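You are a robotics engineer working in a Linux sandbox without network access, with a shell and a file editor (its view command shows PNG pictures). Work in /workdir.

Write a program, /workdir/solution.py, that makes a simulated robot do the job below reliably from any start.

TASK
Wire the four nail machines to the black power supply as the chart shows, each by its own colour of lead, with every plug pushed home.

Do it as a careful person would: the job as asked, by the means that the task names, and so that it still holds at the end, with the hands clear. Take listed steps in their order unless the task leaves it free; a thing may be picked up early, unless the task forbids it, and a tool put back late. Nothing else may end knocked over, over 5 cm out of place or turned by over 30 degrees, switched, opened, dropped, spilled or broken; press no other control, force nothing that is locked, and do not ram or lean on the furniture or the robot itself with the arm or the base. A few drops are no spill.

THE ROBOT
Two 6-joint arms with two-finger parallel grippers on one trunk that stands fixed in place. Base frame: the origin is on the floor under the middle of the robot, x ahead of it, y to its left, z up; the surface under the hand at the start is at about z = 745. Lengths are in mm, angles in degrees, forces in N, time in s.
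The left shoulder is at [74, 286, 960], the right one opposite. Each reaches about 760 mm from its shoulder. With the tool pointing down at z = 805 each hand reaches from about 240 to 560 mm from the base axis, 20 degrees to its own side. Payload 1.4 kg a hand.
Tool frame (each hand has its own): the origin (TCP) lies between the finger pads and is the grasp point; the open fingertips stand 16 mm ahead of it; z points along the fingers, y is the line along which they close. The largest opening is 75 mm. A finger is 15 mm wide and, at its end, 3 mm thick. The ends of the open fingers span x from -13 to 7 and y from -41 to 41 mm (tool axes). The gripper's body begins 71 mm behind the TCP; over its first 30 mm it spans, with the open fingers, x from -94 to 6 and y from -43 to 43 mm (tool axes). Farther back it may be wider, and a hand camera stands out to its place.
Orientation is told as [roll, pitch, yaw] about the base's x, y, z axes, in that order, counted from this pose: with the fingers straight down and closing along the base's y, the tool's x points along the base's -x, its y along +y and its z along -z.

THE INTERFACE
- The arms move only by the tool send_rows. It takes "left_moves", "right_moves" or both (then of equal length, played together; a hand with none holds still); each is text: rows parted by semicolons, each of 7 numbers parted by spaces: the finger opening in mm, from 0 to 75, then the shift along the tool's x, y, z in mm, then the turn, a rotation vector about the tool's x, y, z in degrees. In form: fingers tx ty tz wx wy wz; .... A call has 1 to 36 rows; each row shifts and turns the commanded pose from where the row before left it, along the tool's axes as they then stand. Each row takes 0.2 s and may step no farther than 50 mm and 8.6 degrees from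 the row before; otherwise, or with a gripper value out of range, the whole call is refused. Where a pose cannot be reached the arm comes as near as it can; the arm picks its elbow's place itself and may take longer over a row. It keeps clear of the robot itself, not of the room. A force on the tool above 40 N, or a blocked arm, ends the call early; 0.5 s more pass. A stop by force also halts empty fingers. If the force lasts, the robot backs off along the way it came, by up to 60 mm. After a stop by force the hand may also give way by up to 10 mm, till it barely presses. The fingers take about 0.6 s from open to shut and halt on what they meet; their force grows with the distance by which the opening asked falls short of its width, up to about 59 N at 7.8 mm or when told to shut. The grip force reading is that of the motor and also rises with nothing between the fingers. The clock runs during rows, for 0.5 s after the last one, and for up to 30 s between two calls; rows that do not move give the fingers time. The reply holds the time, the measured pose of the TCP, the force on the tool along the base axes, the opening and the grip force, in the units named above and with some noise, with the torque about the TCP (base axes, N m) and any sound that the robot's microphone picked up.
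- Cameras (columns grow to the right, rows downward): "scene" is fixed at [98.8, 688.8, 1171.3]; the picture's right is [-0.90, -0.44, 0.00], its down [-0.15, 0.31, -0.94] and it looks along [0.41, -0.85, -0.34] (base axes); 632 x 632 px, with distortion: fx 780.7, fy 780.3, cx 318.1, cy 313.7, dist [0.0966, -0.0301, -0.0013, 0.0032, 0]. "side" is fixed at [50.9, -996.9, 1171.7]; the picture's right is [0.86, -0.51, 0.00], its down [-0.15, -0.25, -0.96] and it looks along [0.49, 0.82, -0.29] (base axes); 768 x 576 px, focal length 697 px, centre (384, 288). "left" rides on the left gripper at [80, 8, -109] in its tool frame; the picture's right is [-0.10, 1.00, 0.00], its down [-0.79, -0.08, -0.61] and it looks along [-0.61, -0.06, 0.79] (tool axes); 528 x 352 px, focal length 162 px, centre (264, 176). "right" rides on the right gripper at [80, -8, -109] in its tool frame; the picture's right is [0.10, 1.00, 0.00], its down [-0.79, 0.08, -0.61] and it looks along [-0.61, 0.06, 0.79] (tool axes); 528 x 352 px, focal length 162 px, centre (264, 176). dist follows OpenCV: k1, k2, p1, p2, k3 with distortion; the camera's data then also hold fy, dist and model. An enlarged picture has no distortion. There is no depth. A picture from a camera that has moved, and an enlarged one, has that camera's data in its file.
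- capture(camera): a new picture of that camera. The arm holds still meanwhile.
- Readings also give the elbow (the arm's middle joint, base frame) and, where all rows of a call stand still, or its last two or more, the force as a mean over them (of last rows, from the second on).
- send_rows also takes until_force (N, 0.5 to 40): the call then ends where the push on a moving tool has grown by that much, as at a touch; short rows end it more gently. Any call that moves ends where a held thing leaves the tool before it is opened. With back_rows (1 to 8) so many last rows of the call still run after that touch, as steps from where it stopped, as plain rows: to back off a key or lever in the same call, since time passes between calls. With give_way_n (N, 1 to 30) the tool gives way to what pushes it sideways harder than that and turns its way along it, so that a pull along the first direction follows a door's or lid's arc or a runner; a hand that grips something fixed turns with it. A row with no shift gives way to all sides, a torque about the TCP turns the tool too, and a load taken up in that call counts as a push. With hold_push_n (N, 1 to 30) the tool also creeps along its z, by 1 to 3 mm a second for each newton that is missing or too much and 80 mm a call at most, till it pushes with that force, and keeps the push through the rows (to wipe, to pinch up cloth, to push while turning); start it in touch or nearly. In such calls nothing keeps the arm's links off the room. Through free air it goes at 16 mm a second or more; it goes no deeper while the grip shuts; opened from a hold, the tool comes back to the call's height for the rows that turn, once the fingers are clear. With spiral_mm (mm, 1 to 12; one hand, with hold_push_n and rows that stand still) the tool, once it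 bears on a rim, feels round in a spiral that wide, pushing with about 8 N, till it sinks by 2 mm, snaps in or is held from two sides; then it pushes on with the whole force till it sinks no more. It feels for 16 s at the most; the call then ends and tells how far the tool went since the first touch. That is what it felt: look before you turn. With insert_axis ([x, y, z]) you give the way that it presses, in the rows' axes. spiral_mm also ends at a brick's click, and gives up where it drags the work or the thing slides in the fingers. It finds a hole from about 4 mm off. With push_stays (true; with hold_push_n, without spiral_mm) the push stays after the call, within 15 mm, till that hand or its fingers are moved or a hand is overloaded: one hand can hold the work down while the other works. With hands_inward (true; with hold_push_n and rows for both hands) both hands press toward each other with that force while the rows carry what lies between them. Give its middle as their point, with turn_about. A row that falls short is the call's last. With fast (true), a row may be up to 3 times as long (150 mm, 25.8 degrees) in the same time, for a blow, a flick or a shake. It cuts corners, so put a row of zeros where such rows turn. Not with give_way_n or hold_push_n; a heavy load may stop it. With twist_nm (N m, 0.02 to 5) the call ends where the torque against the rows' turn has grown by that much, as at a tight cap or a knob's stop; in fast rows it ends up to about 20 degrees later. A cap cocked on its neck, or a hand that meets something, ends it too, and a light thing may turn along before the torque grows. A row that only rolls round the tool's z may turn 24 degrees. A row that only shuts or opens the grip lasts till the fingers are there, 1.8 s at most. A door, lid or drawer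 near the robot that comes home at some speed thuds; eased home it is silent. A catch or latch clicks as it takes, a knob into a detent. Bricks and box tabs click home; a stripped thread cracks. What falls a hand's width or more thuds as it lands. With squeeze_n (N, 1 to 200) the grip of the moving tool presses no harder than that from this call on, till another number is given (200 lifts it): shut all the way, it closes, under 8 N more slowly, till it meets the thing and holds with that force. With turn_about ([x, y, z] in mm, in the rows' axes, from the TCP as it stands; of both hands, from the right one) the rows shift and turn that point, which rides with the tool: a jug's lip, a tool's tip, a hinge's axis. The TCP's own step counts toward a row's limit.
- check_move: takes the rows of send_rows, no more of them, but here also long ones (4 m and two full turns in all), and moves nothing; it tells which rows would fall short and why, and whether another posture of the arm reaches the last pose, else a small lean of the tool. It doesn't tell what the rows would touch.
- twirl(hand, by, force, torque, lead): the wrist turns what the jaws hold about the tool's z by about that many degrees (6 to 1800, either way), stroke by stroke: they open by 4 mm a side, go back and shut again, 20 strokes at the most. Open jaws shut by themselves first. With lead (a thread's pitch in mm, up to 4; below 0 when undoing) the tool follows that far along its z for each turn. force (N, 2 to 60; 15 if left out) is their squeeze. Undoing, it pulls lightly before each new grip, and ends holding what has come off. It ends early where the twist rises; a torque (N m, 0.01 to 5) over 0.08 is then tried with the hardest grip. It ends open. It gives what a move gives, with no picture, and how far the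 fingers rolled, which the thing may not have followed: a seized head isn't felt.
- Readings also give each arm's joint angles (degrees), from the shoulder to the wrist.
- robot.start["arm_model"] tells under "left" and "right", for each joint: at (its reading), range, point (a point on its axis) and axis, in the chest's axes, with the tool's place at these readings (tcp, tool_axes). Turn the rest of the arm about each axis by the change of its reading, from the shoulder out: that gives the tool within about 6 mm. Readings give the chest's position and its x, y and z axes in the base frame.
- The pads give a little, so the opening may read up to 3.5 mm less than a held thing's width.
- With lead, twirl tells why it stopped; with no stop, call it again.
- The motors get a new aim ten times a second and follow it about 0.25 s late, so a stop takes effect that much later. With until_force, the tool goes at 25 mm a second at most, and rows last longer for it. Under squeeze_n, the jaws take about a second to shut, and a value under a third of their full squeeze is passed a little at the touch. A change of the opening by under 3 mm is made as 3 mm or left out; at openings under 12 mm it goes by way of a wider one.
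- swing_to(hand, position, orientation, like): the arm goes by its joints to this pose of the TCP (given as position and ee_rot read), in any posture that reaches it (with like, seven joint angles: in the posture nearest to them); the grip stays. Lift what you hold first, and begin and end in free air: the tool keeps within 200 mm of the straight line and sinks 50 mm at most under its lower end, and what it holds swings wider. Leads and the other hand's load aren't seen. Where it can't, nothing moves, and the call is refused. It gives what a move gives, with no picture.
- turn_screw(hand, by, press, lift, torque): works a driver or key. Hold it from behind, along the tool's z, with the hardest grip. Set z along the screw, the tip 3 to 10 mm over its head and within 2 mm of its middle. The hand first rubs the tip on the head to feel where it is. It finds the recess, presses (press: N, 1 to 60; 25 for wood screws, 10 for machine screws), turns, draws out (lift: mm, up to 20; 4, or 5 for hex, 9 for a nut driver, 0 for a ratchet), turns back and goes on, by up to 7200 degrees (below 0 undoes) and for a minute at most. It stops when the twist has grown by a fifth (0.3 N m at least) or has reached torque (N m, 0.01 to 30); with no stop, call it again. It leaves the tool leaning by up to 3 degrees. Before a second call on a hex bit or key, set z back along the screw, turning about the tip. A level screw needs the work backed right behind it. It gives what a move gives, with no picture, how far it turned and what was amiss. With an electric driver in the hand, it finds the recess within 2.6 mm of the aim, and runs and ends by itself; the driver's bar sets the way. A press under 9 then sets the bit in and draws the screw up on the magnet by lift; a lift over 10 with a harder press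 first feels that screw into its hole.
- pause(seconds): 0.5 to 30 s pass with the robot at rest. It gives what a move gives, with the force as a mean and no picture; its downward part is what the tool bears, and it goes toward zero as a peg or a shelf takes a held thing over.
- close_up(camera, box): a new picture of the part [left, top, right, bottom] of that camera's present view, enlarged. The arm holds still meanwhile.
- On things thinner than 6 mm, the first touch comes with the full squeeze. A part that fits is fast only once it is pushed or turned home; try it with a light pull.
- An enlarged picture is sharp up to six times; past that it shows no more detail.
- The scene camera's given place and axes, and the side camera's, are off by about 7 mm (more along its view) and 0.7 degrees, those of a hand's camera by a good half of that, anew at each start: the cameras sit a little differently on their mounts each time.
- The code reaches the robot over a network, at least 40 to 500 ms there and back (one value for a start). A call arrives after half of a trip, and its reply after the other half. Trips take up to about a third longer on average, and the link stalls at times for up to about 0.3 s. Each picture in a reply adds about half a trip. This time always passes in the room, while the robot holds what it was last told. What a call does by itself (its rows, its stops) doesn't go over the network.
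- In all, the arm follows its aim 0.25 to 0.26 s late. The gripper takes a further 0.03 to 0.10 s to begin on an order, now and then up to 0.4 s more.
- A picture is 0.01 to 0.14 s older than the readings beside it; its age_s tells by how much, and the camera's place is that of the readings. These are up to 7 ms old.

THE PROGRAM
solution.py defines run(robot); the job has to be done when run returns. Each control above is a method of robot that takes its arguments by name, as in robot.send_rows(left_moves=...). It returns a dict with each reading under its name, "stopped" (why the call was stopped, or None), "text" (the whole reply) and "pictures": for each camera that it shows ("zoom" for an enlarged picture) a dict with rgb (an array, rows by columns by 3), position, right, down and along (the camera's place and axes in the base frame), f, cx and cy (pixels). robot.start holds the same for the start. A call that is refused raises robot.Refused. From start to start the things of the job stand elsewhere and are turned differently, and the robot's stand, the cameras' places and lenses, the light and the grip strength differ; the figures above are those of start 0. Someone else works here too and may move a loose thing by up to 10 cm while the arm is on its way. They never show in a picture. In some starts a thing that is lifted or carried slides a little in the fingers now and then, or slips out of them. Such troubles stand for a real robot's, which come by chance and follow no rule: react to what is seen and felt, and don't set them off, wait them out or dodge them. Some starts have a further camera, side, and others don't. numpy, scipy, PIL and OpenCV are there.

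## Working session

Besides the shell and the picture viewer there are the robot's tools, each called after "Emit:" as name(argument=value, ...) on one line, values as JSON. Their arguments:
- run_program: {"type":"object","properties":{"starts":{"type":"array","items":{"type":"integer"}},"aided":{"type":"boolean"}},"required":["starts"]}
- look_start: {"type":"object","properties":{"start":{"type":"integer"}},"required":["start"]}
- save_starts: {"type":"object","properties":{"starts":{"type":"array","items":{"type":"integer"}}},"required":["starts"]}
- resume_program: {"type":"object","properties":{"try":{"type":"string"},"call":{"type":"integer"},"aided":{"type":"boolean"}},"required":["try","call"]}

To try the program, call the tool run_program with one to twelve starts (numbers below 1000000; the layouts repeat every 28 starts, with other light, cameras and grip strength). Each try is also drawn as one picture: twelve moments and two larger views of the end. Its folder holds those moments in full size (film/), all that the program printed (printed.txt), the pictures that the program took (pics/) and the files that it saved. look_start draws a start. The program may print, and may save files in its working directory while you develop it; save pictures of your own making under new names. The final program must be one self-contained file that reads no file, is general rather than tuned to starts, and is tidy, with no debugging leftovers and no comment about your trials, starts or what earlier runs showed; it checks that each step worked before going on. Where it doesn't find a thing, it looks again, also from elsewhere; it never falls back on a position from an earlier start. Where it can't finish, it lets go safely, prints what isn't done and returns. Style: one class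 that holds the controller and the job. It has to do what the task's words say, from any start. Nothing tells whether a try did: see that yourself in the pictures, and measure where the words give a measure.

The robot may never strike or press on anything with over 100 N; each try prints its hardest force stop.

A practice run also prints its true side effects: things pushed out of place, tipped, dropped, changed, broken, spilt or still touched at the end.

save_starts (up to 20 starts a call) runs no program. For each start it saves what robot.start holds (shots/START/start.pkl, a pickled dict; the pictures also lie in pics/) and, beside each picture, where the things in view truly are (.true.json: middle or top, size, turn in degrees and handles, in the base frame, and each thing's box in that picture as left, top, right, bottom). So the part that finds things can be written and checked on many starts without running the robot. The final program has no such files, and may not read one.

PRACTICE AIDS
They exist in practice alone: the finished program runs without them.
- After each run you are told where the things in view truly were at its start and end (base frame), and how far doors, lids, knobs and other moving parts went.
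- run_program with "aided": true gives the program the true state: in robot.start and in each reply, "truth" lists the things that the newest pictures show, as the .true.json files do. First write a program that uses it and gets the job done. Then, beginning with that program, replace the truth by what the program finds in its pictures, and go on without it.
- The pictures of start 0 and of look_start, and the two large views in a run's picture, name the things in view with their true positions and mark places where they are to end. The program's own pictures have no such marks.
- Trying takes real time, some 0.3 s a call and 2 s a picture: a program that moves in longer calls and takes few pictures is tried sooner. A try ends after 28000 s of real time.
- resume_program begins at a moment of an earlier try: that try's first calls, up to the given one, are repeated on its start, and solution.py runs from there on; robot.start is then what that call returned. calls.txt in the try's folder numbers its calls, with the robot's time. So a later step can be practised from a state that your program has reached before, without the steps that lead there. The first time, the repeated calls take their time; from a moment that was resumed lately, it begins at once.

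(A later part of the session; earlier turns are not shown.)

```bash
cd /workdir && cat src/20_survey.py
```

```text
    # ---- pictures and self-calibration

    def look(self, arm, at=None, zoom=1.0):
        """A picture of the hand's camera, enlarged about a point if one is given."""
        view = Record(arm=arm, angles=arm.angles, play=arm.play, opening=arm.width, read=arm.read @ arm.mount,
                      f=arm.f, centre=arm.size / 2)
        if at is None:
            reply = self.robot.capture(camera=arm.name)
        else:
            self.locate(view)
            half = arm.size / zoom / 2
            middle = np.clip(project(view, at), half, arm.size - half)
            box = [int(round(edge)) for edge in np.r_[middle - half, middle + half]]
            reply = self.robot.close_up(camera=arm.name, box=box)
        picture = reply["pictures"][arm.name if at is None else "zoom"]
        view.rgb = np.clip(picture["rgb"] * arm.gains, 0, 255).astype(np.uint8)
        view.f, view.centre = picture["f"], np.array([picture["cx"], picture["cy"]]) - 0.5
        view.read = self.camera_of(picture)
        self.locate(view)
        return view

    def locate(self, view):
        """Work out where the tool and the camera truly were for a view."""
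        arm, error = view.arm, view.arm.error
        view.tool = self.level @ self.correction(arm, view.angles, view.play, error) @ view.read @ inverse(arm.mount)
        view.camera = view.tool @ pose(turn(error[9:12]) @ arm.mount[:3, :3], arm.mount[:3, 3] + error[6:9])

    def remember(self, view):
        """Add a view to the survey and link its features with those of the earlier ones."""
        rows, columns = np.indices(view.rgb.shape[:2])
        mask = in_sight(view, np.dstack([columns, rows])).astype(np.uint8)
        sift = cv2.SIFT_create(nfeatures=800, contrastThreshold=0.015)
        spots, keys = sift.detectAndCompute(cv2.cvtColor(view.rgb, cv2.COLOR_RGB2GRAY), mask)
        if len(spots) < 20:
            return
        view.keys = np.sqrt(keys / keys.sum(1, keepdims=True))
        view.rays = sight(view, np.array([spot.pt for spot in spots]) - 0.25)
        view.first = sum(len(earlier.rays) for earlier in self.views)
        self.links += [self.match(view, earlier) + [view.first, earlier.first] for earlier in self.views]
        self.views.append(view)

    @staticmethod
    def match(first, second):
        """Pairs of features in which two views see the same things."""
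        alike = first.keys @ second.keys.T
        best = alike.argmax(1)
        runner_up, winner = (1 - np.partition(alike, -2, axis=1)[:, -2:]).T
        keep = np.flatnonzero((winner < 0.64 * runner_up) & (alike.argmax(0)[best] == np.arange(len(best))))
        pairs = np.c_[keep, best[keep]]
        if len(pairs) < 18:
            return pairs[:0]
        a, b = first.rays[pairs[:, 0]], second.rays[pairs[:, 1]]
        _, fits = cv2.findEssentialMat(a[:, :2] / a[:, 2:], b[:, :2] / b[:, 2:], np.eye(3),
                                       cv2.USAC_FAST, 0.99, 0.004, 100)
        return pairs[:0] if fits is None or np.count_nonzero(fits) < 16 else pairs[fits.ravel() > 0]

    def tracks(self):
        """Features that were seen from three or more places: (thing, view, ray) of each sighting."""
        links, rays = np.concatenate(self.links), np.concatenate([view.rays for view in self.views])
        owner = np.repeat(np.arange(len(self.views)), [len(view.rays) for view in self.views])
        graph = sparse.coo_matrix((np.ones(len(links)), links.T), shape=(len(rays),) * 2)
        thing = sparse.csgraph.connected_components(graph, directed=False)[1]
        stand = np.unique([view.angles for view in self.views], axis=0, return_inverse=True)[1].ravel()
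        views, stands = (np.bincount(np.unique(np.c_[thing, by], axis=0)[:, 0]) for by in (owner, stand[owner]))
        keep = ((stands >= 3) & (views == np.bincount(thing)))[thing]
        return np.unique(thing[keep], return_inverse=True)[1], owner[keep], rays[keep]

    def calibrate(self):
        """Choose both arms' errors so that the rays to each feature meet; False if they still miss."""
        thing, owner, rays = self.tracks()
        if len(thing) < 200:
            return False
        member = sparse.csr_matrix((np.ones(len(thing)), (thing, np.arange(len(thing)))))
        weights = np.ones((len(thing), 1))

        def misses(guess):
            for arm, part in zip(self.arms, guess.reshape(2, -1)):
                arm.error = self.ERROR_MEAN + part * self.ERROR_SPREAD
            for view in self.views:
                self.locate(view)
            cameras = np.array([view.camera for view in self.views])[owner]
            eyes, lines = cameras[:, :3, 3], np.einsum("nij,nj->ni", cameras[:, :3, :3], rays)
            normal = (np.eye(3) * (1 + 1e-8) - lines[:, :, None] * lines[:, None, :]) * weights[:, None] ** 2
            points = np.linalg.solve((member @ normal.reshape(-1, 9)).reshape(-1, 3, 3),
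                                     (member @ np.einsum("nij,nj->ni", normal, eyes))[..., None])[..., 0]
            return np.cross(lines, unit(points[thing] - eyes))

        guess = np.concatenate([(arm.error - self.ERROR_MEAN) / self.ERROR_SPREAD for arm in self.arms])
        for scale in (0.05, 0.02, 0.01, 0.005, 0.003, 0.003, 0.002, 0.002, 0.002, 0.002):
            weights = 1 / (1 + np.sum(misses(guess) ** 2, 1, keepdims=True) / (2 * scale) ** 2) / (3 * scale)
            miss = (misses(guess) * weights).ravel()
            slope = np.array([(misses(guess + 1e-4 * step) * weights).ravel() - miss
                              for step in np.eye(len(guess))]) / 1e-4
            guess = guess - np.linalg.solve(slope @ slope.T + np.eye(len(guess)), slope @ miss + guess)
        self.dbg = np.sqrt(np.diag(np.linalg.inv(slope @ slope.T + np.eye(len(guess))))), len(thing), np.median(np.linalg.norm(misses(guess), axis=1))
        return np.median(np.linalg.norm(misses(guess), axis=1)) < 0.005

    # ---- the station

    def overview(self, higher):
        """Look over the bench from high up, in many postures of each arm."""
        postures = [(300, 330, 230, 0, 5, 0), (330, 380, 200, 40, 25, -15), (370, 300, 180, -55, 30, 10),
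                    (380, 180, 170, 30, 35, 15), (340, 130, 170, -90, 20, -15), (390, 130, 170, -10, 0, 0),
                    (330, 200, 180, -20, 25, -28), (350, 280, 170, -10, 30, 28), (380, 330, 170, -5, 0, 0)]
        for arm in self.arms:
            arm.opening = 0
            self.move(arm, [pose(attitude(0, 5), [300, 330 * arm.side, 230])])
        for arm in self.arms:
            for x, y, z, yaw, tilt, roll in postures:
                goal = pose(attitude(yaw * arm.side, tilt, roll * arm.side), [x, y * arm.side, z + higher])
                if self.reach(arm, goal) > 0:
                    self.move(arm, [goal])
                    self.remember(self.look(arm))

    def balance(self):
        """Take each camera's colour cast out, by the grey of the bench."""
        points = grid(np.zeros(3), heading(0), heading(90), np.arange(320, 480, 8), np.arange(-300, 500, 8))
        for arm in self.arms:
            views = [view for view in self.views if view.arm is arm]
            seen = np.concatenate([sample(v.rgb, project(v, points))[in_sight(v, project(v, points))] for v in views])
            seen = seen[(seen.max(1) > 50) & (seen.min(1) > 0.7 * seen.max(1))]
            gains = 1 / np.median(seen / seen.mean(1, keepdims=True), axis=0)
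            arm.gains = arm.gains * gains
            for view in views:
                view.rgb = np.clip(view.rgb * gains, 0, 255).astype(np.uint8)

    def find_row(self):
        """The line of the machines' fronts, roughly, from where the views agree on their colours."""
        points = grid(np.zeros(3), heading(0), heading(90), np.arange(0, 900, 6), np.arange(-900, 900, 6))
        shares = []
        for height in (12, 50):
            seen, votes = 3, 0
            for view in self.views:
                pixels = project(view, points + height * UP)
                flat, clear = sample(view.rgb, pixels), in_sight(view, pixels)
                seen = seen + clear
                votes = votes + np.array([painted(flat, paint) & clear for paint in MACHINES.values()])
            shares.append(ndimage.uniform_filter(votes / seen, (1, 3, 3)))
        shares = ndimage.uniform_filter(np.min(shares, axis=0), (1, 9, 9)).reshape(len(MACHINES), -1)
        if shares.max(1).min() < 0.15:
            return None
        points, places = points.reshape(-1, 3), []
        for share in shares:
            near = np.linalg.norm(points - points[share.argmax()], axis=1) < 90
            places.append(points[near & (share > 0.7 * share.max())].mean(0))
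        middle = np.mean(places, axis=0)
        ahead = np.cross(np.linalg.svd(places - middle)[2][0], UP)
        ahead *= np.sign(ahead @ middle)
        right = np.cross(ahead, UP)
        spread = (places - middle) @ right
        self.dbg2 = shares.max(1), np.array(places)[:, :2].ravel()
        return Record(middle=middle + right * (spread.max() + spread.min()) / 2 - 25 * ahead,
                      ahead=ahead, right=right, half=np.ptp(spread) / 2)

    def sweep(self, stops, distance, height):
        """Look at the fronts from close by, at some stops along the row."""
        row = self.row
        for arm in self.arms:
            self.park(self.other(arm))
            arm.opening = 0
            for k, along in enumerate(stops[::arm.side]):
                spot = row.middle + along * row.right
                for back, roll in product((distance, distance + 50), (0, 25)):
                    goal = pose(attitude(yaw_of(row.ahead) - 22 * (-1) ** k * arm.side, TILT, -roll * arm.side),
                                spot - back * row.ahead + height * UP)
                    if goal[1, 3] * arm.side > -90 and self.reach(arm, goal) > 3:
                        self.move(arm, [goal])
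                        self.remember(self.look(arm))
                        self.remember(self.look(arm, spot + 20 * row.ahead + SOCKET_HEIGHT * UP, 2.2))
                        break

    @staticmethod
    def ringness(patch, clear, scale):
        """How well the rings of a socket explain the clear part of a face (scale: pixels a mm) about each pixel."""
        reach = np.arange(-int(12 * scale), int(12 * scale) + 1) / scale
        radius = np.hypot(*np.meshgrid(reach, reach))
        zones = np.diff([0 * radius] + [np.clip((edge - radius) * scale + 0.5, 0, 1) for edge in SOCKET_RADII], axis=0)
        crown = np.clip(-4 * reach[:, None] / np.maximum(radius, 1) - 1.5, 0, 1) * zones[2]  # catches the light
        zones = np.array([*zones[:2], zones[2] - crown, crown, zones[3]])
        tones = np.log(patch / 100 + 0.15)
        layers = (np.dstack([tones, np.sum(tones ** 2, 2), np.ones(clear.shape)]) * clear[..., None]).astype(np.float32)
        sums = np.array([cv2.filter2D(layers, -1, zone / zones.sum()) for zone in zones])
        areas = np.maximum(sums[..., 4], 1e-4)
        flat = np.sum(sums[..., :3].sum(0) ** 2, 2) / areas.sum(0)
        explained = np.sum(np.sum(sums[..., :3] ** 2, 3) / areas, 0) - flat
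        hole, ring = (sums[part, ..., :3].mean(3).sum(0) / areas[part].sum(0) for part in ([0], [2, 3]))
        seen = np.min((areas / (zones.sum((1, 2), keepdims=True) / zones.sum()))[[0, 1, 2, 4]], 0)
        return explained / (sums[..., 3].sum(0) - flat + 0.004 * areas.sum(0)) * (ring > hole + 0.2) * (seen > 0.3)

    def rings(self, view, origin, axis, width, height, scale):
        """Socket-like spots about origin on the upright plane across axis, best first: (score, point)."""
        right = np.cross(axis, UP)
        columns, rows = (np.arange(-half - 12, half + 12.01, 1 / scale) for half in (width, height))
        points = grid(origin, right, -UP, columns, rows)
        pixels = project(view, points)
        clear = in_sight(view, pixels) | (view.opening > 8 and between_fingers(view, points))
        score = self.ringness(sample(view.rgb, pixels), clear, scale)
        edge = int(12 * scale)
        peaks = (score == ndimage.maximum_filter(score, int(8 * scale))) & (score > 0.4)
        found = [(score[i, j], origin + right * (columns[0] + summit(score[i], j) / scale)
                  - UP * (rows[0] + summit(score[:, j], i) / scale))
                 for i, j in np.argwhere(peaks[edge:-edge, edge:-edge]) + edge]
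        return sorted(found, key=lambda spot: -spot[0])

    def find_sockets(self):
        """Places where the rays to socket-like spots in several views meet."""
        row, origins, rays = self.row, [], []
        for view in self.views:
            eye, spots = view.camera[:3, 3], []
            for depth in (-30, 5, 40, 80, 120):
                foot = row.middle + row.right * ((eye - row.middle) @ row.right) + depth * row.ahead
                spots += self.rings(view, foot + SOCKET_HEIGHT * UP, row.ahead, 220, 30, 1.0)
            own = []
            for score, point in sorted(spots, key=lambda spot: -spot[0]):
                if score > 0.55 and all(np.linalg.norm(unit(point - eye) - ray) > 0.02 for ray in own):
                    own.append(unit(point - eye))
            origins += [eye] * len(own)
            rays += own
        return [place for place in crossings(origins, rays, SOCKET_HEIGHT, 25)
                if abs((place - row.middle) @ row.ahead) < 150]

    def facing(self, point, axis, count):
        """The survey's sharpest views of a spot on a front."""
        def sharpness(view):
            way = point - view.camera[:3, 3]
            return in_sight(view, project(view, point)) * view.f * (unit(way) @ axis) / np.linalg.norm(way)
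        return [view for view in sorted(self.views, key=sharpness)[-count:] if sharpness(view) > 0]

    def tint(self, points):
        """The colour of an upright patch, as a picture of one pixel."""
        patches = [sample(view.rgb, project(view, points)) for view in self.facing(points.mean((0, 1)), self.row.ahead, 4)]
        return np.median(patches or np.zeros((1, 1, 1, 3)), axis=(0, 1, 2)).reshape(1, 1, 3)

    def front_of(self, place):
        """Whose front a socket is in, by the colour beside it."""
        colour = self.tint(grid(place, self.row.right, UP, np.r_[-28:-13:2, 14:29:2], np.arange(-8, 5, 3)))
        names = [name for name, paint in MACHINES.items() if painted(colour, paint).all()]
        return names[0] if names else WHITE_MACHINE if colour.mean() > 60 else SUPPLY

    @staticmethod
    def front_axis(views, place, guess):
        """The way into a machine: the turn of its front at which its foot and its writing come out level."""
        yaws, total = yaw_of(guess) + np.arange(-35, 35.1), 0
        for view in views:
            scores = []
            for yaw in yaws:
                pixels = project(view, grid(place, heading(yaw - 90), UP, np.arange(-45, 46), np.arange(-40, 29)))
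                clear = in_sight(view, pixels)
                steps = np.diff(np.log(sample(view.rgb, pixels) + 20.0), axis=0) * (clear[1:] & clear[:-1])[..., None]
                scores.append(np.sum(steps.mean(1) ** 2))
            total = total + np.array(scores)
        return heading(yaws[0] + summit(total, total.argmax()))

    def level_bench(self, sockets):
        """Tilt and shift the frame so that plugs and sockets lie at their heights; returns that motion."""
        points = [place - SOCKET_HEIGHT * UP for place in sockets]
        height = np.median(points, axis=0)[2]
        self.reframe(pose(np.eye(3), -height * UP))
        points = [point - height * UP for point in points]
        for colour in LEADS:
            seen = [(view.camera[:3, 3], unit(self.middle(plug) - view.camera[:3, 3]))
                    for view in self.views if view.f < 1.1 * view.arm.f
                    for plug in self.spot_plugs(view, colour) if plug.scores[0] > 0.75]
            if seen:
                points += [place - PLUG_RADIUS * UP for place in crossings(*zip(*seen), PLUG_RADIUS, 15)[:2]]
        points = np.array(points)
        middle = points.mean(0) * [1, 1, 0]
        terms, weights = np.c_[(points - middle)[:, :2], np.ones(len(points))], np.ones(len(points))
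        for _ in range(8):
            plane = np.linalg.solve(terms.T * weights @ terms + np.diag([600, 600, 0]), terms.T * weights @ points[:, 2])
            weights = 1 / (1 + (points[:, 2] - terms @ plane) ** 2)
        self.dbg4 = height, np.degrees(plane[:2]), points[:, 2] - terms @ plane
        rotation = turn([-plane[1], plane[0], 0])
        motion = pose(rotation, middle - rotation @ (middle + plane[2] * UP))
        self.reframe(motion)
        return motion @ pose(np.eye(3), -height * UP)

    def reframe(self, motion):
        self.level = motion @ self.level
        for view in self.views:
            self.locate(view)

    def map_station(self):
        """Name the sockets and note the bodies they are in; False unless all eight were found."""
        fronts = {}
        for place in self.find_sockets():
            fronts.setdefault(self.front_of(place), []).append(place)
        names = [*MACHINES, WHITE_MACHINE]
        if any(name not in fronts for name in names) or len(fronts.get(SUPPLY, [])) < 4:
            return False
        outlets = sorted(fronts[SUPPLY][:4], key=lambda place: place @ self.row.right)
        if np.ptp(np.diff(outlets, axis=0), axis=0).max() > 6:
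            return False
        places = np.array([fronts[name][0] for name in names] + outlets)
        inlets, outlets = apply(self.level_bench(places), places).reshape(2, 4, 3)
        right = np.linalg.svd((inlets - inlets.mean(0)) * [1, 1, 0])[2][0]
        self.row.right = right * np.sign(right @ self.row.right)
        self.row.ahead, self.row.middle = np.cross(UP, self.row.right), inlets.mean(0) * [1, 1, 0]
        self.inlets = [Record(name=name, centre=place, size=MACHINE_SIZE, plug=False, home=False, regrips=0,
                              axis=self.front_axis(self.facing(place, self.row.ahead, 6), place, self.row.ahead))
                       for name, place in zip(names, inlets)]
        axis = unit(np.cross(UP, [-3, -1, 1, 3] @ outlets))
        self.outlets = [Record(name=f"outlet {k + 1}", centre=place, axis=axis, size=OUTLET_SIZE, plug=False,
                               home=False, regrips=0) for k, place in enumerate(outlets)]
        return True

    def find_again(self, socket):
        """Look for an empty socket about its known place; if it is seen, move all of its front there."""
        self.views, self.links = [], []
        self.sweep((socket.centre - self.row.middle) @ self.row.right + np.linspace(-120, 120, 5), 70, 140)
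        is_outlet = socket.size is OUTLET_SIZE
        for place in self.find_sockets():
            if abs(place[2] - socket.centre[2]) > 4 or self.front_of(place) != (SUPPLY if is_outlet else socket.name):
                continue
            found = Record(centre=place, axis=self.front_axis(self.facing(place, socket.axis, 6), place, socket.axis))
            if is_outlet and max(LEADS, key=lambda colour: self.label_fit(self.voltages[colour], found)) != socket.colour:
                continue
            rotation = turn(np.radians(yaw_of(found.axis) - yaw_of(socket.axis)) * UP)
            motion = pose(rotation, place - rotation @ socket.centre)
            self.log("  AGAIN", socket.name, place - socket.centre, yaw_of(found.axis) - yaw_of(socket.axis))
            for moved in self.outlets if is_outlet else [socket]:
                moved.centre, moved.axis = apply(motion, moved.centre), found.axis
            return True
        self.log("  NOTAGAIN", socket.name)
        return False

    def survey(self):
        """Calibrate the arms, map the station and read the chart, looking again from elsewhere if need be."""
        for attempt, (distance, height) in enumerate([(60, 130), (100, 140), (30, 150)]):
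            if attempt != 1 or self.row is None:
                self.overview(25 * attempt)
                if not self.calibrate():
                    continue
                self.balance()
                self.row = self.find_row()
            if self.row is not None:
                self.sweep(np.linspace(-1, 1, 11) * (self.row.half + 40), distance, height)
                if self.calibrate() and self.map_station() and self.read_chart():
                    return True
        return False
```

```bash
cd /workdir && cat src/25_chart.py src/30_plugs.py src/90_end.py; cat dev/z.py dev/x.py dev/rec.py
```

```text
    # ---- the chart

    def find_chart(self):
        """Both ends of each lead drawn on the chart, from the plane behind the row on which the views agree best."""
        row, best = self.row, None
        views = [view for view in self.views if view.f < 1.1 * view.arm.f]
        paints = [np.dstack([strength(view.rgb, paint) for paint in LEADS.values()]) for view in views]
        for depth, lean in product(range(120, 400, 10), range(0, 41, 10)):
            down = turn(-np.radians(lean) * row.right) @ -UP
            points = grid(row.middle + depth * row.ahead + 150 * UP, row.right, down,
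                          np.arange(-700, 700, 4), np.arange(-201, 111, 3))
            seen, votes = 2, 0
            for view, paint in zip(views, paints):
                pixels = project(view, points)
                clear = in_sight(view, pixels)[..., None]
                seen, votes = seen + clear, votes + np.minimum(1, sample(paint, pixels) / 0.25) * clear
            shares = votes / seen
            strokes = np.maximum(0, shares - np.maximum(np.roll(shares, 5, 0), np.roll(shares, -5, 0)))
            scores = ndimage.uniform_filter(strokes ** 2, (7, 41, 1)).max(0).prod(1)
            if best is None or scores.max() > best[0]:
                best = scores.max(), scores.argmax(), points, strokes
        _, column, points, strokes = best
        bars = ndimage.uniform_filter1d(strokes, 35, axis=1)[:, column]
        heights = bars.argmax(0)
        pieces = ndimage.label(strokes[heights, :, range(len(LEADS))].mean(0) > 0.4 * bars.max(0).mean())[0]
        drawn = np.flatnonzero(pieces == pieces[column])
        self.log("chart", bars.max(0), len(drawn))
        if bars.max(0).min() < 0.12 or len(drawn) < 20:
            return None
        return Record(down=unit(points[1, 0] - points[0, 0]), ends=points[heights][:, drawn[[0, -1]]])

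    @staticmethod
    def lettering(view, points):
        """The light writing that a view shows in a dark box on a patch, cut out with a small margin; or None."""
        grey = cv2.cvtColor(sample(view.rgb, project(view, points)), cv2.COLOR_RGB2GRAY)
        light = grey > cv2.threshold(grey, 0, 1, cv2.THRESH_OTSU)[0]
        writing = ndimage.binary_opening(light & ndimage.binary_fill_holes(~light))
        left, top, width, height = cv2.boundingRect(ndimage.binary_dilation(writing, iterations=4).astype(np.uint8))
        return grey[top:top + height, left:left + width] if 20 < height < width < 3 * height else None

    def label_fit(self, text, outlet):
        """How well some writing, in any size, matches the label over an outlet."""
        if text is None:
            return 0.0
        points = grid(outlet.centre, np.cross(outlet.axis, UP), -UP, np.arange(-30, 30, 0.4), np.arange(-34, -7, 0.4))
        labels = [cv2.cvtColor(sample(view.rgb, project(view, points)), cv2.COLOR_RGB2GRAY)
                  for view in self.facing(outlet.centre + 30 * UP, outlet.axis, 4)]
        sizes = [(round(rows * stretch * text.shape[1] / text.shape[0]), rows)
                 for rows, stretch in product(range(24, 45), (0.9, 1.0, 1.1))]
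        return max((cv2.matchTemplate(label, cv2.resize(text, size), cv2.TM_CCOEFF_NORMED).max()
                    for label, size in product(labels, sizes)), default=0.0)

    @staticmethod
    def assign(sockets, fits, least):
        """Give each socket the lead that suits it, from a table of lead by socket; False if that is in doubt."""
        def total(order):
            return fits[range(len(order)), order].sum()

        second, best = sorted(permutations(range(len(sockets))), key=total)[-2:]
        for colour, k in zip(LEADS, best):
            sockets[k].colour = colour
        log(best, round(total(best) - total(second), 2), fits[range(4), best])
        return total(best) - total(second) > 0.03 and fits[range(len(best)), best].min() > least

    def read_chart(self):
        """Note at each socket the colour of its lead; False if the chart can't be found or read for certain."""
        row, chart, fits = self.row, self.find_chart(), []
        if chart is None:
            return False
        for left, _ in chart.ends:
            name_box = grid(left, row.right, chart.down, np.arange(-100, -20, 3), np.arange(-20, 9, 2))
            hue, saturation, _ = hsv(self.tint(name_box)).ravel()
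            fits.append([np.exp(-(wrap(hue - MACHINES[inlet.name][0]) / 50) ** 2) * min(1, saturation / 0.15)
                         if inlet.name in MACHINES else 1 - 3 * saturation for inlet in self.inlets])
        if not self.assign(self.inlets, np.array(fits), 0.2):
            return False
        boxes = np.array([grid(right, row.right, chart.down, np.arange(-20, 100, 0.7), np.arange(-34, 22, 0.7))
                          for _, right in chart.ends])
        middle = boxes.mean((0, 1, 2))
        stands = [view for view in self.facing(middle, row.ahead, 30)
                  if in_sight(view, project(view, boxes[:, ::10, ::10])).all()]
        for stand in stands[:-5:-1]:
            self.go(stand.arm, stand.tool)
            view = self.look(stand.arm, middle, 2)
            texts = [self.lettering(view, box) for box in boxes]
            fits = np.array([[self.label_fit(text, outlet) for outlet in self.outlets] for text in texts])
            if self.assign(self.outlets, fits, 0.6):
                self.voltages = dict(zip(LEADS, texts))
                return True
        return False

    # ---- plugs

    @staticmethod
    def outline(view, shoulder, axis):
        """Points on a plug's silhouette: their places along the axis, the points, and outward normals."""
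        side = unit(np.cross(axis, view.camera[:3, 3] - shoulder))
        angles = np.linspace(0, 2 * np.pi, 40, endpoint=False)
        circle = np.outer(np.cos(angles), side) + np.outer(np.sin(angles), np.cross(axis, side))
        hulls, kept = [], []
        for part in (BODY, RELIEF):
            points = np.concatenate([shoulder + along * axis + radius * circle for along, radius in part])
            hulls.append(points[cv2.convexHull(project(view, points).astype(np.float32), returnPoints=False)[:, 0]])
        for hull, cover, count in zip(hulls, hulls[::-1], (72, 28)):
            loop = np.vstack([hull, hull[:1]])
            way = np.r_[0, np.cumsum(np.linalg.norm(np.diff(project(view, loop), axis=0), axis=1))]
            points = np.array([np.interp(np.arange(count) * way[-1] / count, way, c) for c in loop.T]).T
            pixels = project(view, points)
            normals = unit((np.roll(pixels, -1, 0) - np.roll(pixels, 1, 0))[:, ::-1] * [1, -1])
            normals *= np.sign(np.sum(normals * (pixels - pixels.mean(0))))
            cover = project(view, cover).astype(np.float32)
            gap = np.array([-cv2.pointPolygonTest(cover, tuple(pixel), True) for pixel in pixels])
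            along = (points - shoulder) @ axis
            keep = (gap > way[-1] / count / 2) & (along > RELIEF[1][0] + 0.5)
            kept.append((along[keep], points[keep], normals[keep]))
        return [np.concatenate(column) for column in zip(*kept)]

    def fit_plug(self, views, colour, shoulder, axis, doubt, slack=0.4, search=(4, 3, 2, 1.5, 1.2, 1.2)):
        """Fit a plug's silhouette to its paint's edges in some views.

        doubt is how far the first guess may be off: along the axis, sideways and upward in mm, then in yaw
        and pitch in degrees. Every view but the first may be out of place by slack.
        """
        maps = [cv2.GaussianBlur(strength(view.rgb, LEADS[colour]), (0, 0), 0.7) for view in views]
        covers = [cabled(view.rgb, colour) for view in views]
        left = unit(np.cross(UP, axis))
        frame = np.array([axis, left, np.cross(axis, left)])
        spread = np.r_[doubt[:3], np.radians(doubt[3:]), [1e-3] * 3, [slack] * (3 * len(views) - 3)]
        state = np.zeros(len(spread))
        for span in search:
            place, way = shoulder + state[:3] @ frame, unit(axis + state[3:5] @ frame[1:])
            normal, pull, scores = np.diag(spread ** -2), -state / spread ** 2, []
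            for k, (view, paint, cover) in enumerate(zip(views, maps, covers)):
                own = slice(5 + 3 * k, 8 + 3 * k)
                along, points, outward = self.outline(view, place + state[own], way)
                pixels = project(view, points)
                gain = np.array([np.sum((project(view, points + d) - pixels) * outward, 1) for d in np.eye(3)]).T
                size = np.linalg.norm(gain, axis=1)
                steps = np.arange(-span - 0.5, span + 0.51, 0.125)
                values = sample(paint, pixels[:, None] + (outward * size[:, None])[:, None] * steps[:, None])
                falls = values[:, :-8] - values[:, 8:]
                best = (falls * (1 - 0.4 * (steps[4:-4] / span) ** 2)).argmax(1)
                off = np.array([summit(fall, index) for fall, index in zip(falls, best)]) * 0.125 - span
                level = max(0.1, np.median(values[:, 0])) * np.minimum(1, size / 3)
                shown = 1 - sample(cover, (pixels - outward * size[:, None])[None])[0]
                clear = shown * np.clip(falls[np.arange(len(best)), best] / level * 4 - 0.6, 0, 1)
                weight = clear / (1 + (off / (0.3 * span)) ** 2) ** 2 / (0.35 ** 2 + (0.5 / size) ** 2)
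                slope = np.zeros((len(off), len(state)))
                slope[:, own] = gain / size[:, None]
                slope[:, :3] = slope[:, own] @ frame.T
                slope[:, 3:5] = slope[:, 1:3] * along[:, None]
                normal += slope.T @ (slope * weight[:, None])
                pull += slope.T @ (off * weight)
                scores.append(np.mean(clear * (np.abs(off) < 0.6 + 0.4 / size)) / max(0.7, shown.mean()))
            state = state + np.linalg.solve(normal, pull)
        return Record(colour=colour, shoulder=shoulder + state[:3] @ frame, axis=unit(axis + state[3:5] @ frame[1:]),
                      scores=np.array(scores), eye=views[0].camera[:3, 3])

    def spot_plugs(self, view, colour, height=PLUG_RADIUS):
        """The plugs of a colour that a view shows, taken to lie level at a height."""
        eye = view.camera[:3, 3]
        span = np.arange(-1.5 * eye[2] - 60, 1.5 * eye[2] + 60)
        points = grid(np.r_[eye[:2], height], heading(0), heading(90), span, span)
        mask = sample(painted(view.rgb, LEADS[colour]).astype(np.float32), project(view, points)) > 0.5
        cover = cabled(view.rgb, colour)
        mask |= (ndimage.binary_closing(mask, np.ones((3, 3)), 5)
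                 & ndimage.binary_dilation(sample(cover, project(view, points)) > 0.3, iterations=2))
        width = cv2.GaussianBlur(cv2.distanceTransform(mask.astype(np.uint8), cv2.DIST_L2, 5), (0, 0), 1.0)
        cores = points[(width > 3.4) & (width == ndimage.maximum_filter(width, 7))]
        paint = np.minimum(1, strength(view.rgb, LEADS[colour]) / 0.18)
        inner = [(a, s) for a in (-3, -10, -18, -25) for s in (-4, 0, 4)] + [(a, 0) for a in (-31, -35, -39, -43)]
        outer = [(a, s) for a in (-3, -14, -25) for s in (-8.5, 8.5)] + [(a, s) for a in (-40, -44) for s in (-5, 5)]
        guesses = []
        for core in cores:
            axes = np.array([heading(yaw) for yaw in range(0, 360, 12)])[:, None, None]
            ray = unit(core - eye)
            lead = 2.5 + PLUG_RADIUS * np.abs(axes @ ray) / np.sqrt(1 - (axes @ ray) ** 2)
            sides = unit(np.cross(axes, ray))
            shoulders = core + axes * np.arange(2, 25, 3)[:, None, None]

            def held(image, spots, ahead=0):
                along, across = np.array(spots, float).T[..., None]
                pixels = project(view, shoulders + axes * (along + ahead) + sides * across)
                return sample(image, pixels.reshape(-1, len(spots), 2)).mean(1).reshape(pixels.shape[:2])

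            score = (held(np.maximum(paint, 0.6 * cover), inner) - 0.5 * held(paint, outer)
                     - 0.5 * held(paint, [(0, -3), (0, 0), (0, 3)], lead[..., None]))
            i, j = np.unravel_index(score.argmax(), score.shape)
            guesses.append((score[i, j], shoulders[i, j, 0], axes[i, 0, 0]))
        plugs = []
        for score, shoulder, axis in sorted(guesses, key=lambda guess: -guess[0])[:12]:
            if score > 0.5 and all(np.linalg.norm(shoulder - 14 * axis - self.middle(plug)) > 11 for plug in plugs):
                plugs.append(self.fit_plug([view], colour, shoulder, axis, (6, 6, 2, 12, 3)))
        return [plug for plug in plugs if plug.scores[0] > 0.45
                and in_sight(view, project(view, plug.shoulder + np.outer([0, -34], plug.axis))).all()]

    def place_plug(self, views, plug):
        """A plug's true height and pitch, from where views from its sides show what was taken to lie flat."""
        rays = plug.shoulder - np.outer([0, 28], plug.axis) - plug.eye
        heights = np.array([(a, b) for a, b in product(range(3, 40, 2), range(5, 58, 3)) if -12 < b - a < 24])
        shifts = np.array(list(product(range(-8, 9, 4), range(-4, 5, 2)))) @ [plug.axis, np.cross(UP, plug.axis)]
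        ends = plug.eye + rays * ((heights - plug.eye[2]) / rays[:, 2])[..., None] + shifts[:, None, None]
        nose, tail = np.moveaxis(ends.reshape(-1, 2, 1, 3), 1, 0)
        middles, axes = (nose + tail) / 2, unit(nose - tail)
        along, across = np.array(list(product((-13, -7, 0, 7, 13), (-5, 0, 5))) + [(-18, 0), (-23, 0)]).T[..., None]
        scores = -middles[:, 0, 2] / 400
        for view in views:
            points = middles + along * axes + across * unit(np.cross(axes, middles - view.camera[:3, 3]))
            paint = strength(sample(view.rgb, project(view, points)), LEADS[plug.colour])
            scores = scores + np.minimum(1, paint / 0.25).mean(1)
        middle, axis = middles[scores.argmax(), 0], axes[scores.argmax(), 0]
        placed = self.fit_plug(views, plug.colour, middle + 14 * axis, axis, (4, 4, 4, 10, 10), 0.3)
        return self.unless_flat(views[0], placed, plug)

    def unless_flat(self, view, fit, expected):
        """A fitted plug, unless it fits badly and a view plainly shows one lying flat near the expected place."""
        for plug in self.spot_plugs(view, fit.colour) if fit.scores.min() < 0.7 else ():
            near = np.linalg.norm((self.middle(plug) - self.middle(expected))[:2]) < 15
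            if near and plug.axis @ expected.axis > 0.9 and plug.scores[0] > max(0.8, fit.scores.min() + 0.25):
                return plug
        return fit

    @staticmethod
    def middle(plug):
        return plug.shoulder + plug.axis * BODY[1][0] / 2


def run(robot):
    Wirer(robot).work()
def main(r):
    w = Wirer(r)
    rng = np.random.default_rng(int(abs(r.start['left_position'][0] * 977 + r.start['right_position'][1] * 131 + r.start['pictures']['left']['rgb'].sum())))
    colour = list(LEADS)[rng.integers(4)]
    S = Record(hung=False, drops=0, shifted=False, busy=False, count=None)
    next_move, send, pick = Wirer.next_move, Wirer.send, Wirer.pick
    def nm(s):
        far = s.row.middle[0] > 500
        if far and not S.hung and len(s.empty(colour)) == 1:
            empty = Wirer.empty
            Wirer.empty = lambda s, c=None: empty(s, c) if c in (None, colour) else []
            m = next_move(s); Wirer.empty = empty
            if m and pick(s, m):
                t = s.tool(m.arm)
                goals = [pose(attitude(yaw, tilt), [x, t[1, 3], 25]) for x in (215, 230, 245) for yaw in (-80 * m.arm.side, -50 * m.arm.side, 0) for tilt in (5, -15, 20)]
                goal = max(goals, key=lambda g: min(3, s.reach(m.arm, g)))
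                s.go(m.arm, goal); s.let_go(m.arm); S.hung = True
                s.log('HUNG', colour, goal[:3, 3])
        if not far and not S.shifted and len(s.empty()) == 7 and rng.random() < 0.8:
            S.shifted = True
            k = [i for i in s.inlets if not i.plug]; k = k[rng.integers(len(k))]
            d = s.row.right * rng.choice([-35, 35]) + s.row.ahead * rng.choice([-60, 45])
            k.centre = k.centre + d; s.log('SHIFTED', k.name, d)
        return next_move(s)
    def pk(s, m):
        ok = pick(s, m)
        if ok and s.row.middle[0] <= 500 and S.drops < 3 and rng.random() < 0.3: S.count = rng.integers(2, 14)
        if ok and m.direct and rng.random() < 0.3:
            m.arm.held.shoulder = m.arm.held.shoulder + rng.choice([-4, 4]) * m.arm.held.axis; s.log('SLID')
        return ok
    def sd(s, arm, aims):
        if S.count is not None and arm.held and arm.opening == 0:
            S.count -= 1
            if S.count <= 0:
                S.count = None; S.drops += 1; s.log('DROPPED', s.tool(arm)[:3, 3])
                arm.opening = 24; send(s, arm, [arm.aim] * 4); arm.opening = 0; send(s, arm, [arm.aim] * 2)
        return send(s, arm, aims)
    Wirer.next_move, Wirer.send, Wirer.pick = nm, sd, pk
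    w.work()
    if w.row:
        w.ck(); w.scan(150)
        for a in w.arms: w.park(a)
def main(r):
    w = Wirer(r); w.work()
    if w.row:
        w.ck(); w.scan(150)
        for a in w.arms: w.park(a)


import pickle as _pk, time as _tm, traceback as _tb
np.set_printoptions(precision=2, suppress=True, linewidth=200)
_LOG = []
def log(*a): _LOG.append(' '.join(str(x) for x in a))
class Rec:
    def __init__(s, robot):
        s.r = robot; s.start = robot.start; s.Refused = robot.Refused; s.calls = []; s.last = robot.start
    def __getattr__(s, name):
        def f(**k):
            r = getattr(s.r, name)(**k)
            c = dict(r); c['pictures'] = {n: {a: (cv2.imencode('.png', b)[1] if a == 'rgb' else b) for a, b in p.items()} for n, p in r['pictures'].items()}
            s.calls.append((name, k, c)); s.last = r
            if r['stopped']: log('  STOP', len(s.calls), r['stopped'])
            return r
        return f
def run(robot):
    r = Rec(robot)
    try: main(r)
    except Exception: log(_tb.format_exc()); print(_tb.format_exc()[-150:])
    _pk.dump((robot.start, r.calls), open('rec.pkl', 'wb'))
    open('log.txt', 'w').write('\n'.join(_LOG) + '\n')
def ck(w, name, **extra):
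    d = {k: v for k, v in w.__dict__.items() if k not in ('robot', 'views', 'links')}
    log('CK', name, len(w.robot.calls))
    _pk.dump((d, extra), open(f'ck_{name}.pkl', 'wb'))
def load(r, path):
    w = Wirer.__new__(Wirer); w.__dict__, extra = _pk.load(open('/workdir/runs/' + path, 'rb'))
    w.robot = r; w.views = []; w.links = []
    if 'left_position' in r.start: w.take(r.start)
    return w, Record(**extra)
def extra_text(r):
    return [l for l in r.last['text'].split('\n') if not l.startswith(('t:', 'left', 'right', 'chest'))]
def truth(r, name):
    return [(t['centre'], t.get('yaw'), t.get('tilt')) for t in r.last.get('truth', []) if t['name'] == name]
np.set_printoptions(legacy='1.25')
Wirer.log = lambda s, *a: log(len(s.robot.calls), *a)
Wirer.ck = lambda s: ck(s, len(s.robot.calls))
def state_at(r, run, call):
    """state of a recorded run just after `call` (aims rebuilt from the rows)"""
    import glob, re
    n = max(c for c in (int(re.findall(r'ck_(\d+)', f)[0]) for f in glob.glob(f'/workdir/runs/{run}/ck_[0-9]*.pkl')) if c <= call)
    w, _ = load(r, f'{run}/ck_{n}.pkl')
    for nm, k, c in _pk.load(open(f'/workdir/runs/{run}/rec.pkl', 'rb'))[1][n:call]:
        if nm == 'send_rows':
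            w.take(c); a = w.arms['right_moves' in k]
            for row in k[a.name + '_moves'].split(';'):
                v = np.array(row.split(), float); a.opening = v[0]; a.aim = a.aim @ pose(turn(np.radians(v[4:])), v[1:4])
            if c['stopped'] or 'out of reach' in c['text']: a.aim = a.read
    return w
def fixed(r, w, cam, P, half=45):
    p = _pk.load(open('/workdir/runs/' + w.run + '/rec.pkl', 'rb'))[0]['pictures'][cam]
    d = apply(inverse(w.level), P) - p['position']; u = p['cx'] + p['f'] * (d @ p['right']) / (d @ p['along']); v = p['cy'] + p['f'] * (d @ p['down']) / (d @ p['along'])
    r.close_up(camera=cam, box=[int(u - half), int(v - half), int(u + half), int(v + half)])
```

```bash
cd /workdir && ls runs | tail -30 | tr '\n' ' '; df -h . | tail -1; cat dev/lg.sh dev/top.py dev/pic.py | cut -c1-220; for r in runs/024_*49; do grep -E "MOVE|HUNG|STRAIN|AGAIN|SHORT|STOP|width|lifted|MEND" $r/log.txt | cut -c1-170 | sed -n 1,70p; done
```

```text
022_start22 022_start24 022_start25 022_start26 022_start27 022_start3 023_start29 023_start32 023_start33 023_start34 023_start35 023_start36 023_start37 023_start38 023_start39 023_start40 023_start42 023_start53 024_start41 024_start43 024_start44 024_start45 024_start48 024_start49 024_start50 024_start51 024_start55 024_start56 024_start60 024_start63 /dev/vda        252G   11G   71G  13% /
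#!/bin/bash
# usage: lg.sh run pattern
grep -E "$2" runs/$1/log.txt | sed "s/array//g; s/np.float64//g; s/'hold': //; s/'flip': //; s/'tilt': //; s/'roll': //; s/  */ /g; s/\[ /[/g; s/\. / /g; s/\.\]/]/g; s/((\[/[/g" | cut -c1-${3:-170}
# top.py cols run[:ck list]: top-down mosaic of the scan after each checkpoint
from ch import *
import re
I,L=[],[]
for a in sys.argv[2:]:
    a=a.split(':');run=a[0];cks=sorted(int(re.findall(r'ck_(\d+)',f)[0]) for f in glob.glob(f'runs/{run}/ck_[0-9]*.pkl'))
    sel=[int(x) for x in a[1].split(',')] if a[1:] else cks
    for n in sel:
        n=cks[n] if n<0 else max([c for c in cks if c<=n] or cks[:1])
        w,vs=scanviews(run,n)
        if vs: I.append(w.mosaic(vs).rgb[:370,130:990,::-1].copy());L.append(f'{run} {n}')
c=int(sys.argv[1]);mont(I,c,'tmp/m.png',min(700,1500//c),L)
from replay import *
# pic.py cols run:a-b,c ...  pictures taken in those calls
I,L=[],[]
for a in sys.argv[2:]:
    run,sel=a.split(':');r=Replay('runs/'+run)
    for s in sel.split(','):
        s=[int(x) for x in s.split('-')]
        for i in range(s[0],s[-1]+1):
            n,k,c=r.calls[i-1]
            if n in('capture','close_up'):
                p=c['pictures'].get('zoom') or c['pictures'][k['camera']]
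                I.append(cv2.imdecode(p['rgb'],1)[...,::-1].copy());L.append(f'{run[4:]} {i}')
c=int(sys.argv[1]);mont(I,c,'tmp/m.png',min(528,1600//c),L)
90 MOVE blue [ 448. -166.    5.] brush cleaner right {'hold': -13.0, 'flip': 0, 'tilt': 35.0, 'roll': 0} -2.3 None
107   width 10.7 [-0.37  0.34  0.54] [-0.91  1.   -4.16]
112   lifted 0.0
175   width 10.9 [ 1.77  0.53 -0.44] [-1.23  2.35 -3.26]
180   lifted 0.0
196 HUNG blue [ 215.   -275.63   25.  ]
205 MOVE red [419. -83.   3.] outlet 4 right {'hold': -13.0, 'flip': 0, 'tilt': 35.0, 'roll': 0} 0.6 None
221   width 10.7 [1.2  0.09 0.7 ] [-0.51  0.92 -3.53]
226   lifted 0.0
260 MOVE green [378.  67.   5.] dust fan left {'hold': -13.0, 'flip': 0, 'tilt': 35.0, 'roll': 0} 0.9 None
275   width 10.9 [-0.03 -0.74  0.53] [-0.68  0.06 -2.45]
280   lifted 0.0
310 MOVE red [375. -73.   3.] nail drill right {'hold': -13.0, 'flip': 0, 'tilt': 35.0, 'roll': 0} 6.3 (array([449., -65.,   6.]), 1)
325   width 10.7 [-1.33 -0.26 -0.01] [ 0.46  1.59 -3.02]
330   lifted 0.0
349 MOVE red [450. -60.   5.] nail drill left {'hold': -13.0, 'flip': 0, 'tilt': 35.0, 'roll': 0} 3.8 None
364   width 11.0 [ 0.43 -0.59  0.09] [-0.3   0.08 -2.98]
369   lifted 0.0
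416 MOVE yellow [448. -29.   5.] wax warmer left {'hold': -13.0, 'flip': 0, 'tilt': 35.0, 'roll': 0} 8.0 (array([488., -64.,   6.]), 1)
432   width 10.7 [ 0.61 -0.11  0.53] [-0.85 -0.15 -3.45]
437   lifted 0.0
457 MOVE yellow [485. -73.   5.] wax warmer right {'hold': -13.0, 'flip': 0, 'tilt': 35.0, 'roll': 0} 7.2 None
473   width 10.7 [ 0.02 -0.49  0.06] [-0.43 -1.15 -4.97]
478   lifted 0.0
524 MOVE yellow [534.  -1.   5.] outlet 2 right {'hold': -13.0, 'flip': 0, 'tilt': 8, 'roll': 18} 4.2 (array([501., -12.,   6.]), 1)
541   width 10.9 [0.59 0.05 0.6 ] [-1.59 -0.69 -5.89]
546   lifted 0.0
568 MOVE yellow [488. -10.   5.] outlet 2 left {'hold': -13.0, 'flip': 0, 'tilt': 35.0, 'roll': 0} -1.4 None
584   width 10.9 [ 0.11 -1.27  0.29] [-0.14 -0.43 -3.84]
589   lifted 0.0
624 MOVE green [330.  28.   5.] outlet 3 left {'hold': -50, 'flip': 0, 'tilt': 25, 'roll': 0} 6.2 (array([488., -38.,   6.]), 1)
640   width 2.4 [-0.69 -0.95 -2.87] [ 0.19 -1.63 -4.39]
649   lifted 0.0
677 MOVE green [490. -38.   4.] outlet 3 right {'hold': -13.0, 'flip': 0, 'tilt': 35.0, 'roll': 0} -1.0 None
694   width 10.6 [ 0.48 -0.41 -0.06] [-1.95 -1.31 -5.93]
699   lifted 0.0
748 MOVE blue [ 254. -470.    3.] outlet 1 right {'hold': -65, 'flip': 180, 'tilt': 5, 'roll': 0} 18.6 (array([ 352., -417.,    6.]), -74)
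766   width 1.9 [ 0.4  -0.34 -8.97] [-1.96  1.86 -5.15]
775   lifted 0.0
780   STRAIN [-14.14   7.09  -2.48]
809 MOVE blue [ 256. -407.    3.] outlet 1 right {'hold': -65, 'flip': 180, 'tilt': 5, 'roll': 0} 16.8 (array([ 336., -183.,    6.]), -74)
826   width 1.9 [ 1.08  0.24 -9.89] [-2.33  1.75 -3.73]
835   lifted 0.0
849   STRAIN [-4.73 16.71 -5.17]
865 MOVE blue [ 392. -270.    8.] outlet 1 right {'hold': -13.0, 'flip': 0, 'tilt': 35.0, 'roll': 0} -0.8 None
879 MOVE blue [ 393. -270.    9.] outlet 1 right {'hold': -13.0, 'flip': 0, 'tilt': 35.0, 'roll': 0} 3.7 None
893 MOVE blue [ 392. -270.    9.] outlet 1 right {'hold': -50, 'flip': 0, 'tilt': 5, 'roll': 0} 5.6 (array([ 488., -214.,    6.]), -29)
906   width 14.0 [ 0.93 -0.05 13.21] [ -3.7   -0.96 -14.96]
917 MOVE blue [ 392. -269.    9.] outlet 1 right {'hold': -65, 'flip': 0, 'tilt': 5, 'roll': 0} 6.4 (array([ 472., -191.,    6.]), -44)
931   width 14.0 [ 0.99 -0.73  7.48] [ -3.96   1.22 -16.03]
942 MOVE blue [ 392. -269.    9.] outlet 1 left {'hold': -80, 'flip': 0, 'tilt': 25, 'roll': 0} 7.5 (array([ 470., -194.,    6.]), -59)
955 MOVE blue [ 392. -270.    9.] outlet 1 right {'hold': -100, 'flip': 0, 'tilt': 5, 'roll': 0} 8.6 (array([ 445., -350.,    6.]), -59)
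973   width 1.9 [  0.89  -0.35 -11.23] [-2.34  0.36 -4.  ]
984   lifted 0.0
992   STRAIN [-12.29   5.75 -19.88]
994   STRAIN [-25.83   7.07 -26.77]
1016 MOVE blue [ 435. -169.    6.] outlet 1 right {'hold': -13.0, 'flip': 0, 'tilt': 35.0, 'roll': 0} 3.0 None
1038 MOVE blue [ 440. -166.    6.] outlet 1 right {'hold': -13.0, 'flip': 0, 'tilt': 35.0, 'roll': 0} 12.6 None
1060 MOVE blue [ 389. -135.    6.] outlet 1 left {'hold': -13.0, 'flip': 0, 'tilt': 35.0, 'roll': 0} 7.9 None
1083 MOVE blue [ 439. -168.    6.] outlet 1 right {'hold': -13.0, 'flip': 0, 'tilt': 35.0, 'roll': 0} 16.4 None
1106 MOVE blue [ 344. -187.    3.] outlet 1 right {'hold': -65, 'flip': 0, 'tilt': 5, 'roll': 0} 16.8 (array([ 430., -131.,    6.]), 61)
```

```bash
cd /workdir && export OMP_NUM_THREADS=1 OPENBLAS_NUM_THREADS=1 && python3 dev/top.py 2 024_start49:748,809,865 024_start55:-2 024_start60:-2 024_start63:-2 2>&1 | tail -3; ls runs/024_start49 runs/024_start49/film | head -60 | tr '\n' ' '
```

```text
runs/024_start49: calls.txt ck_1020.pkl ck_1042.pkl ck_1065.pkl ck_1088.pkl ck_1112.pkl ck_1140.pkl ck_148.pkl ck_251.pkl ck_301.pkl ck_340.pkl ck_407.pkl ck_448.pkl ck_515.pkl ck_559.pkl ck_615.pkl ck_668.pkl ck_730.pkl ck_791.pkl ck_81.pkl ck_856.pkl ck_870.pkl ck_884.pkl ck_908.pkl ck_933.pkl ck_946.pkl ck_998.pkl film film.png log.txt pics printed.txt rec.pkl solution.py  runs/024_start49/film: 00_0s.png 01_49s.png 02_83s.png 03_170s.png 04_265s.png 05_374s.png 06_572s.png 07_749s.png 08_923s.png 09_1152s.png 10_1346s.png 11_1683s.png 
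```

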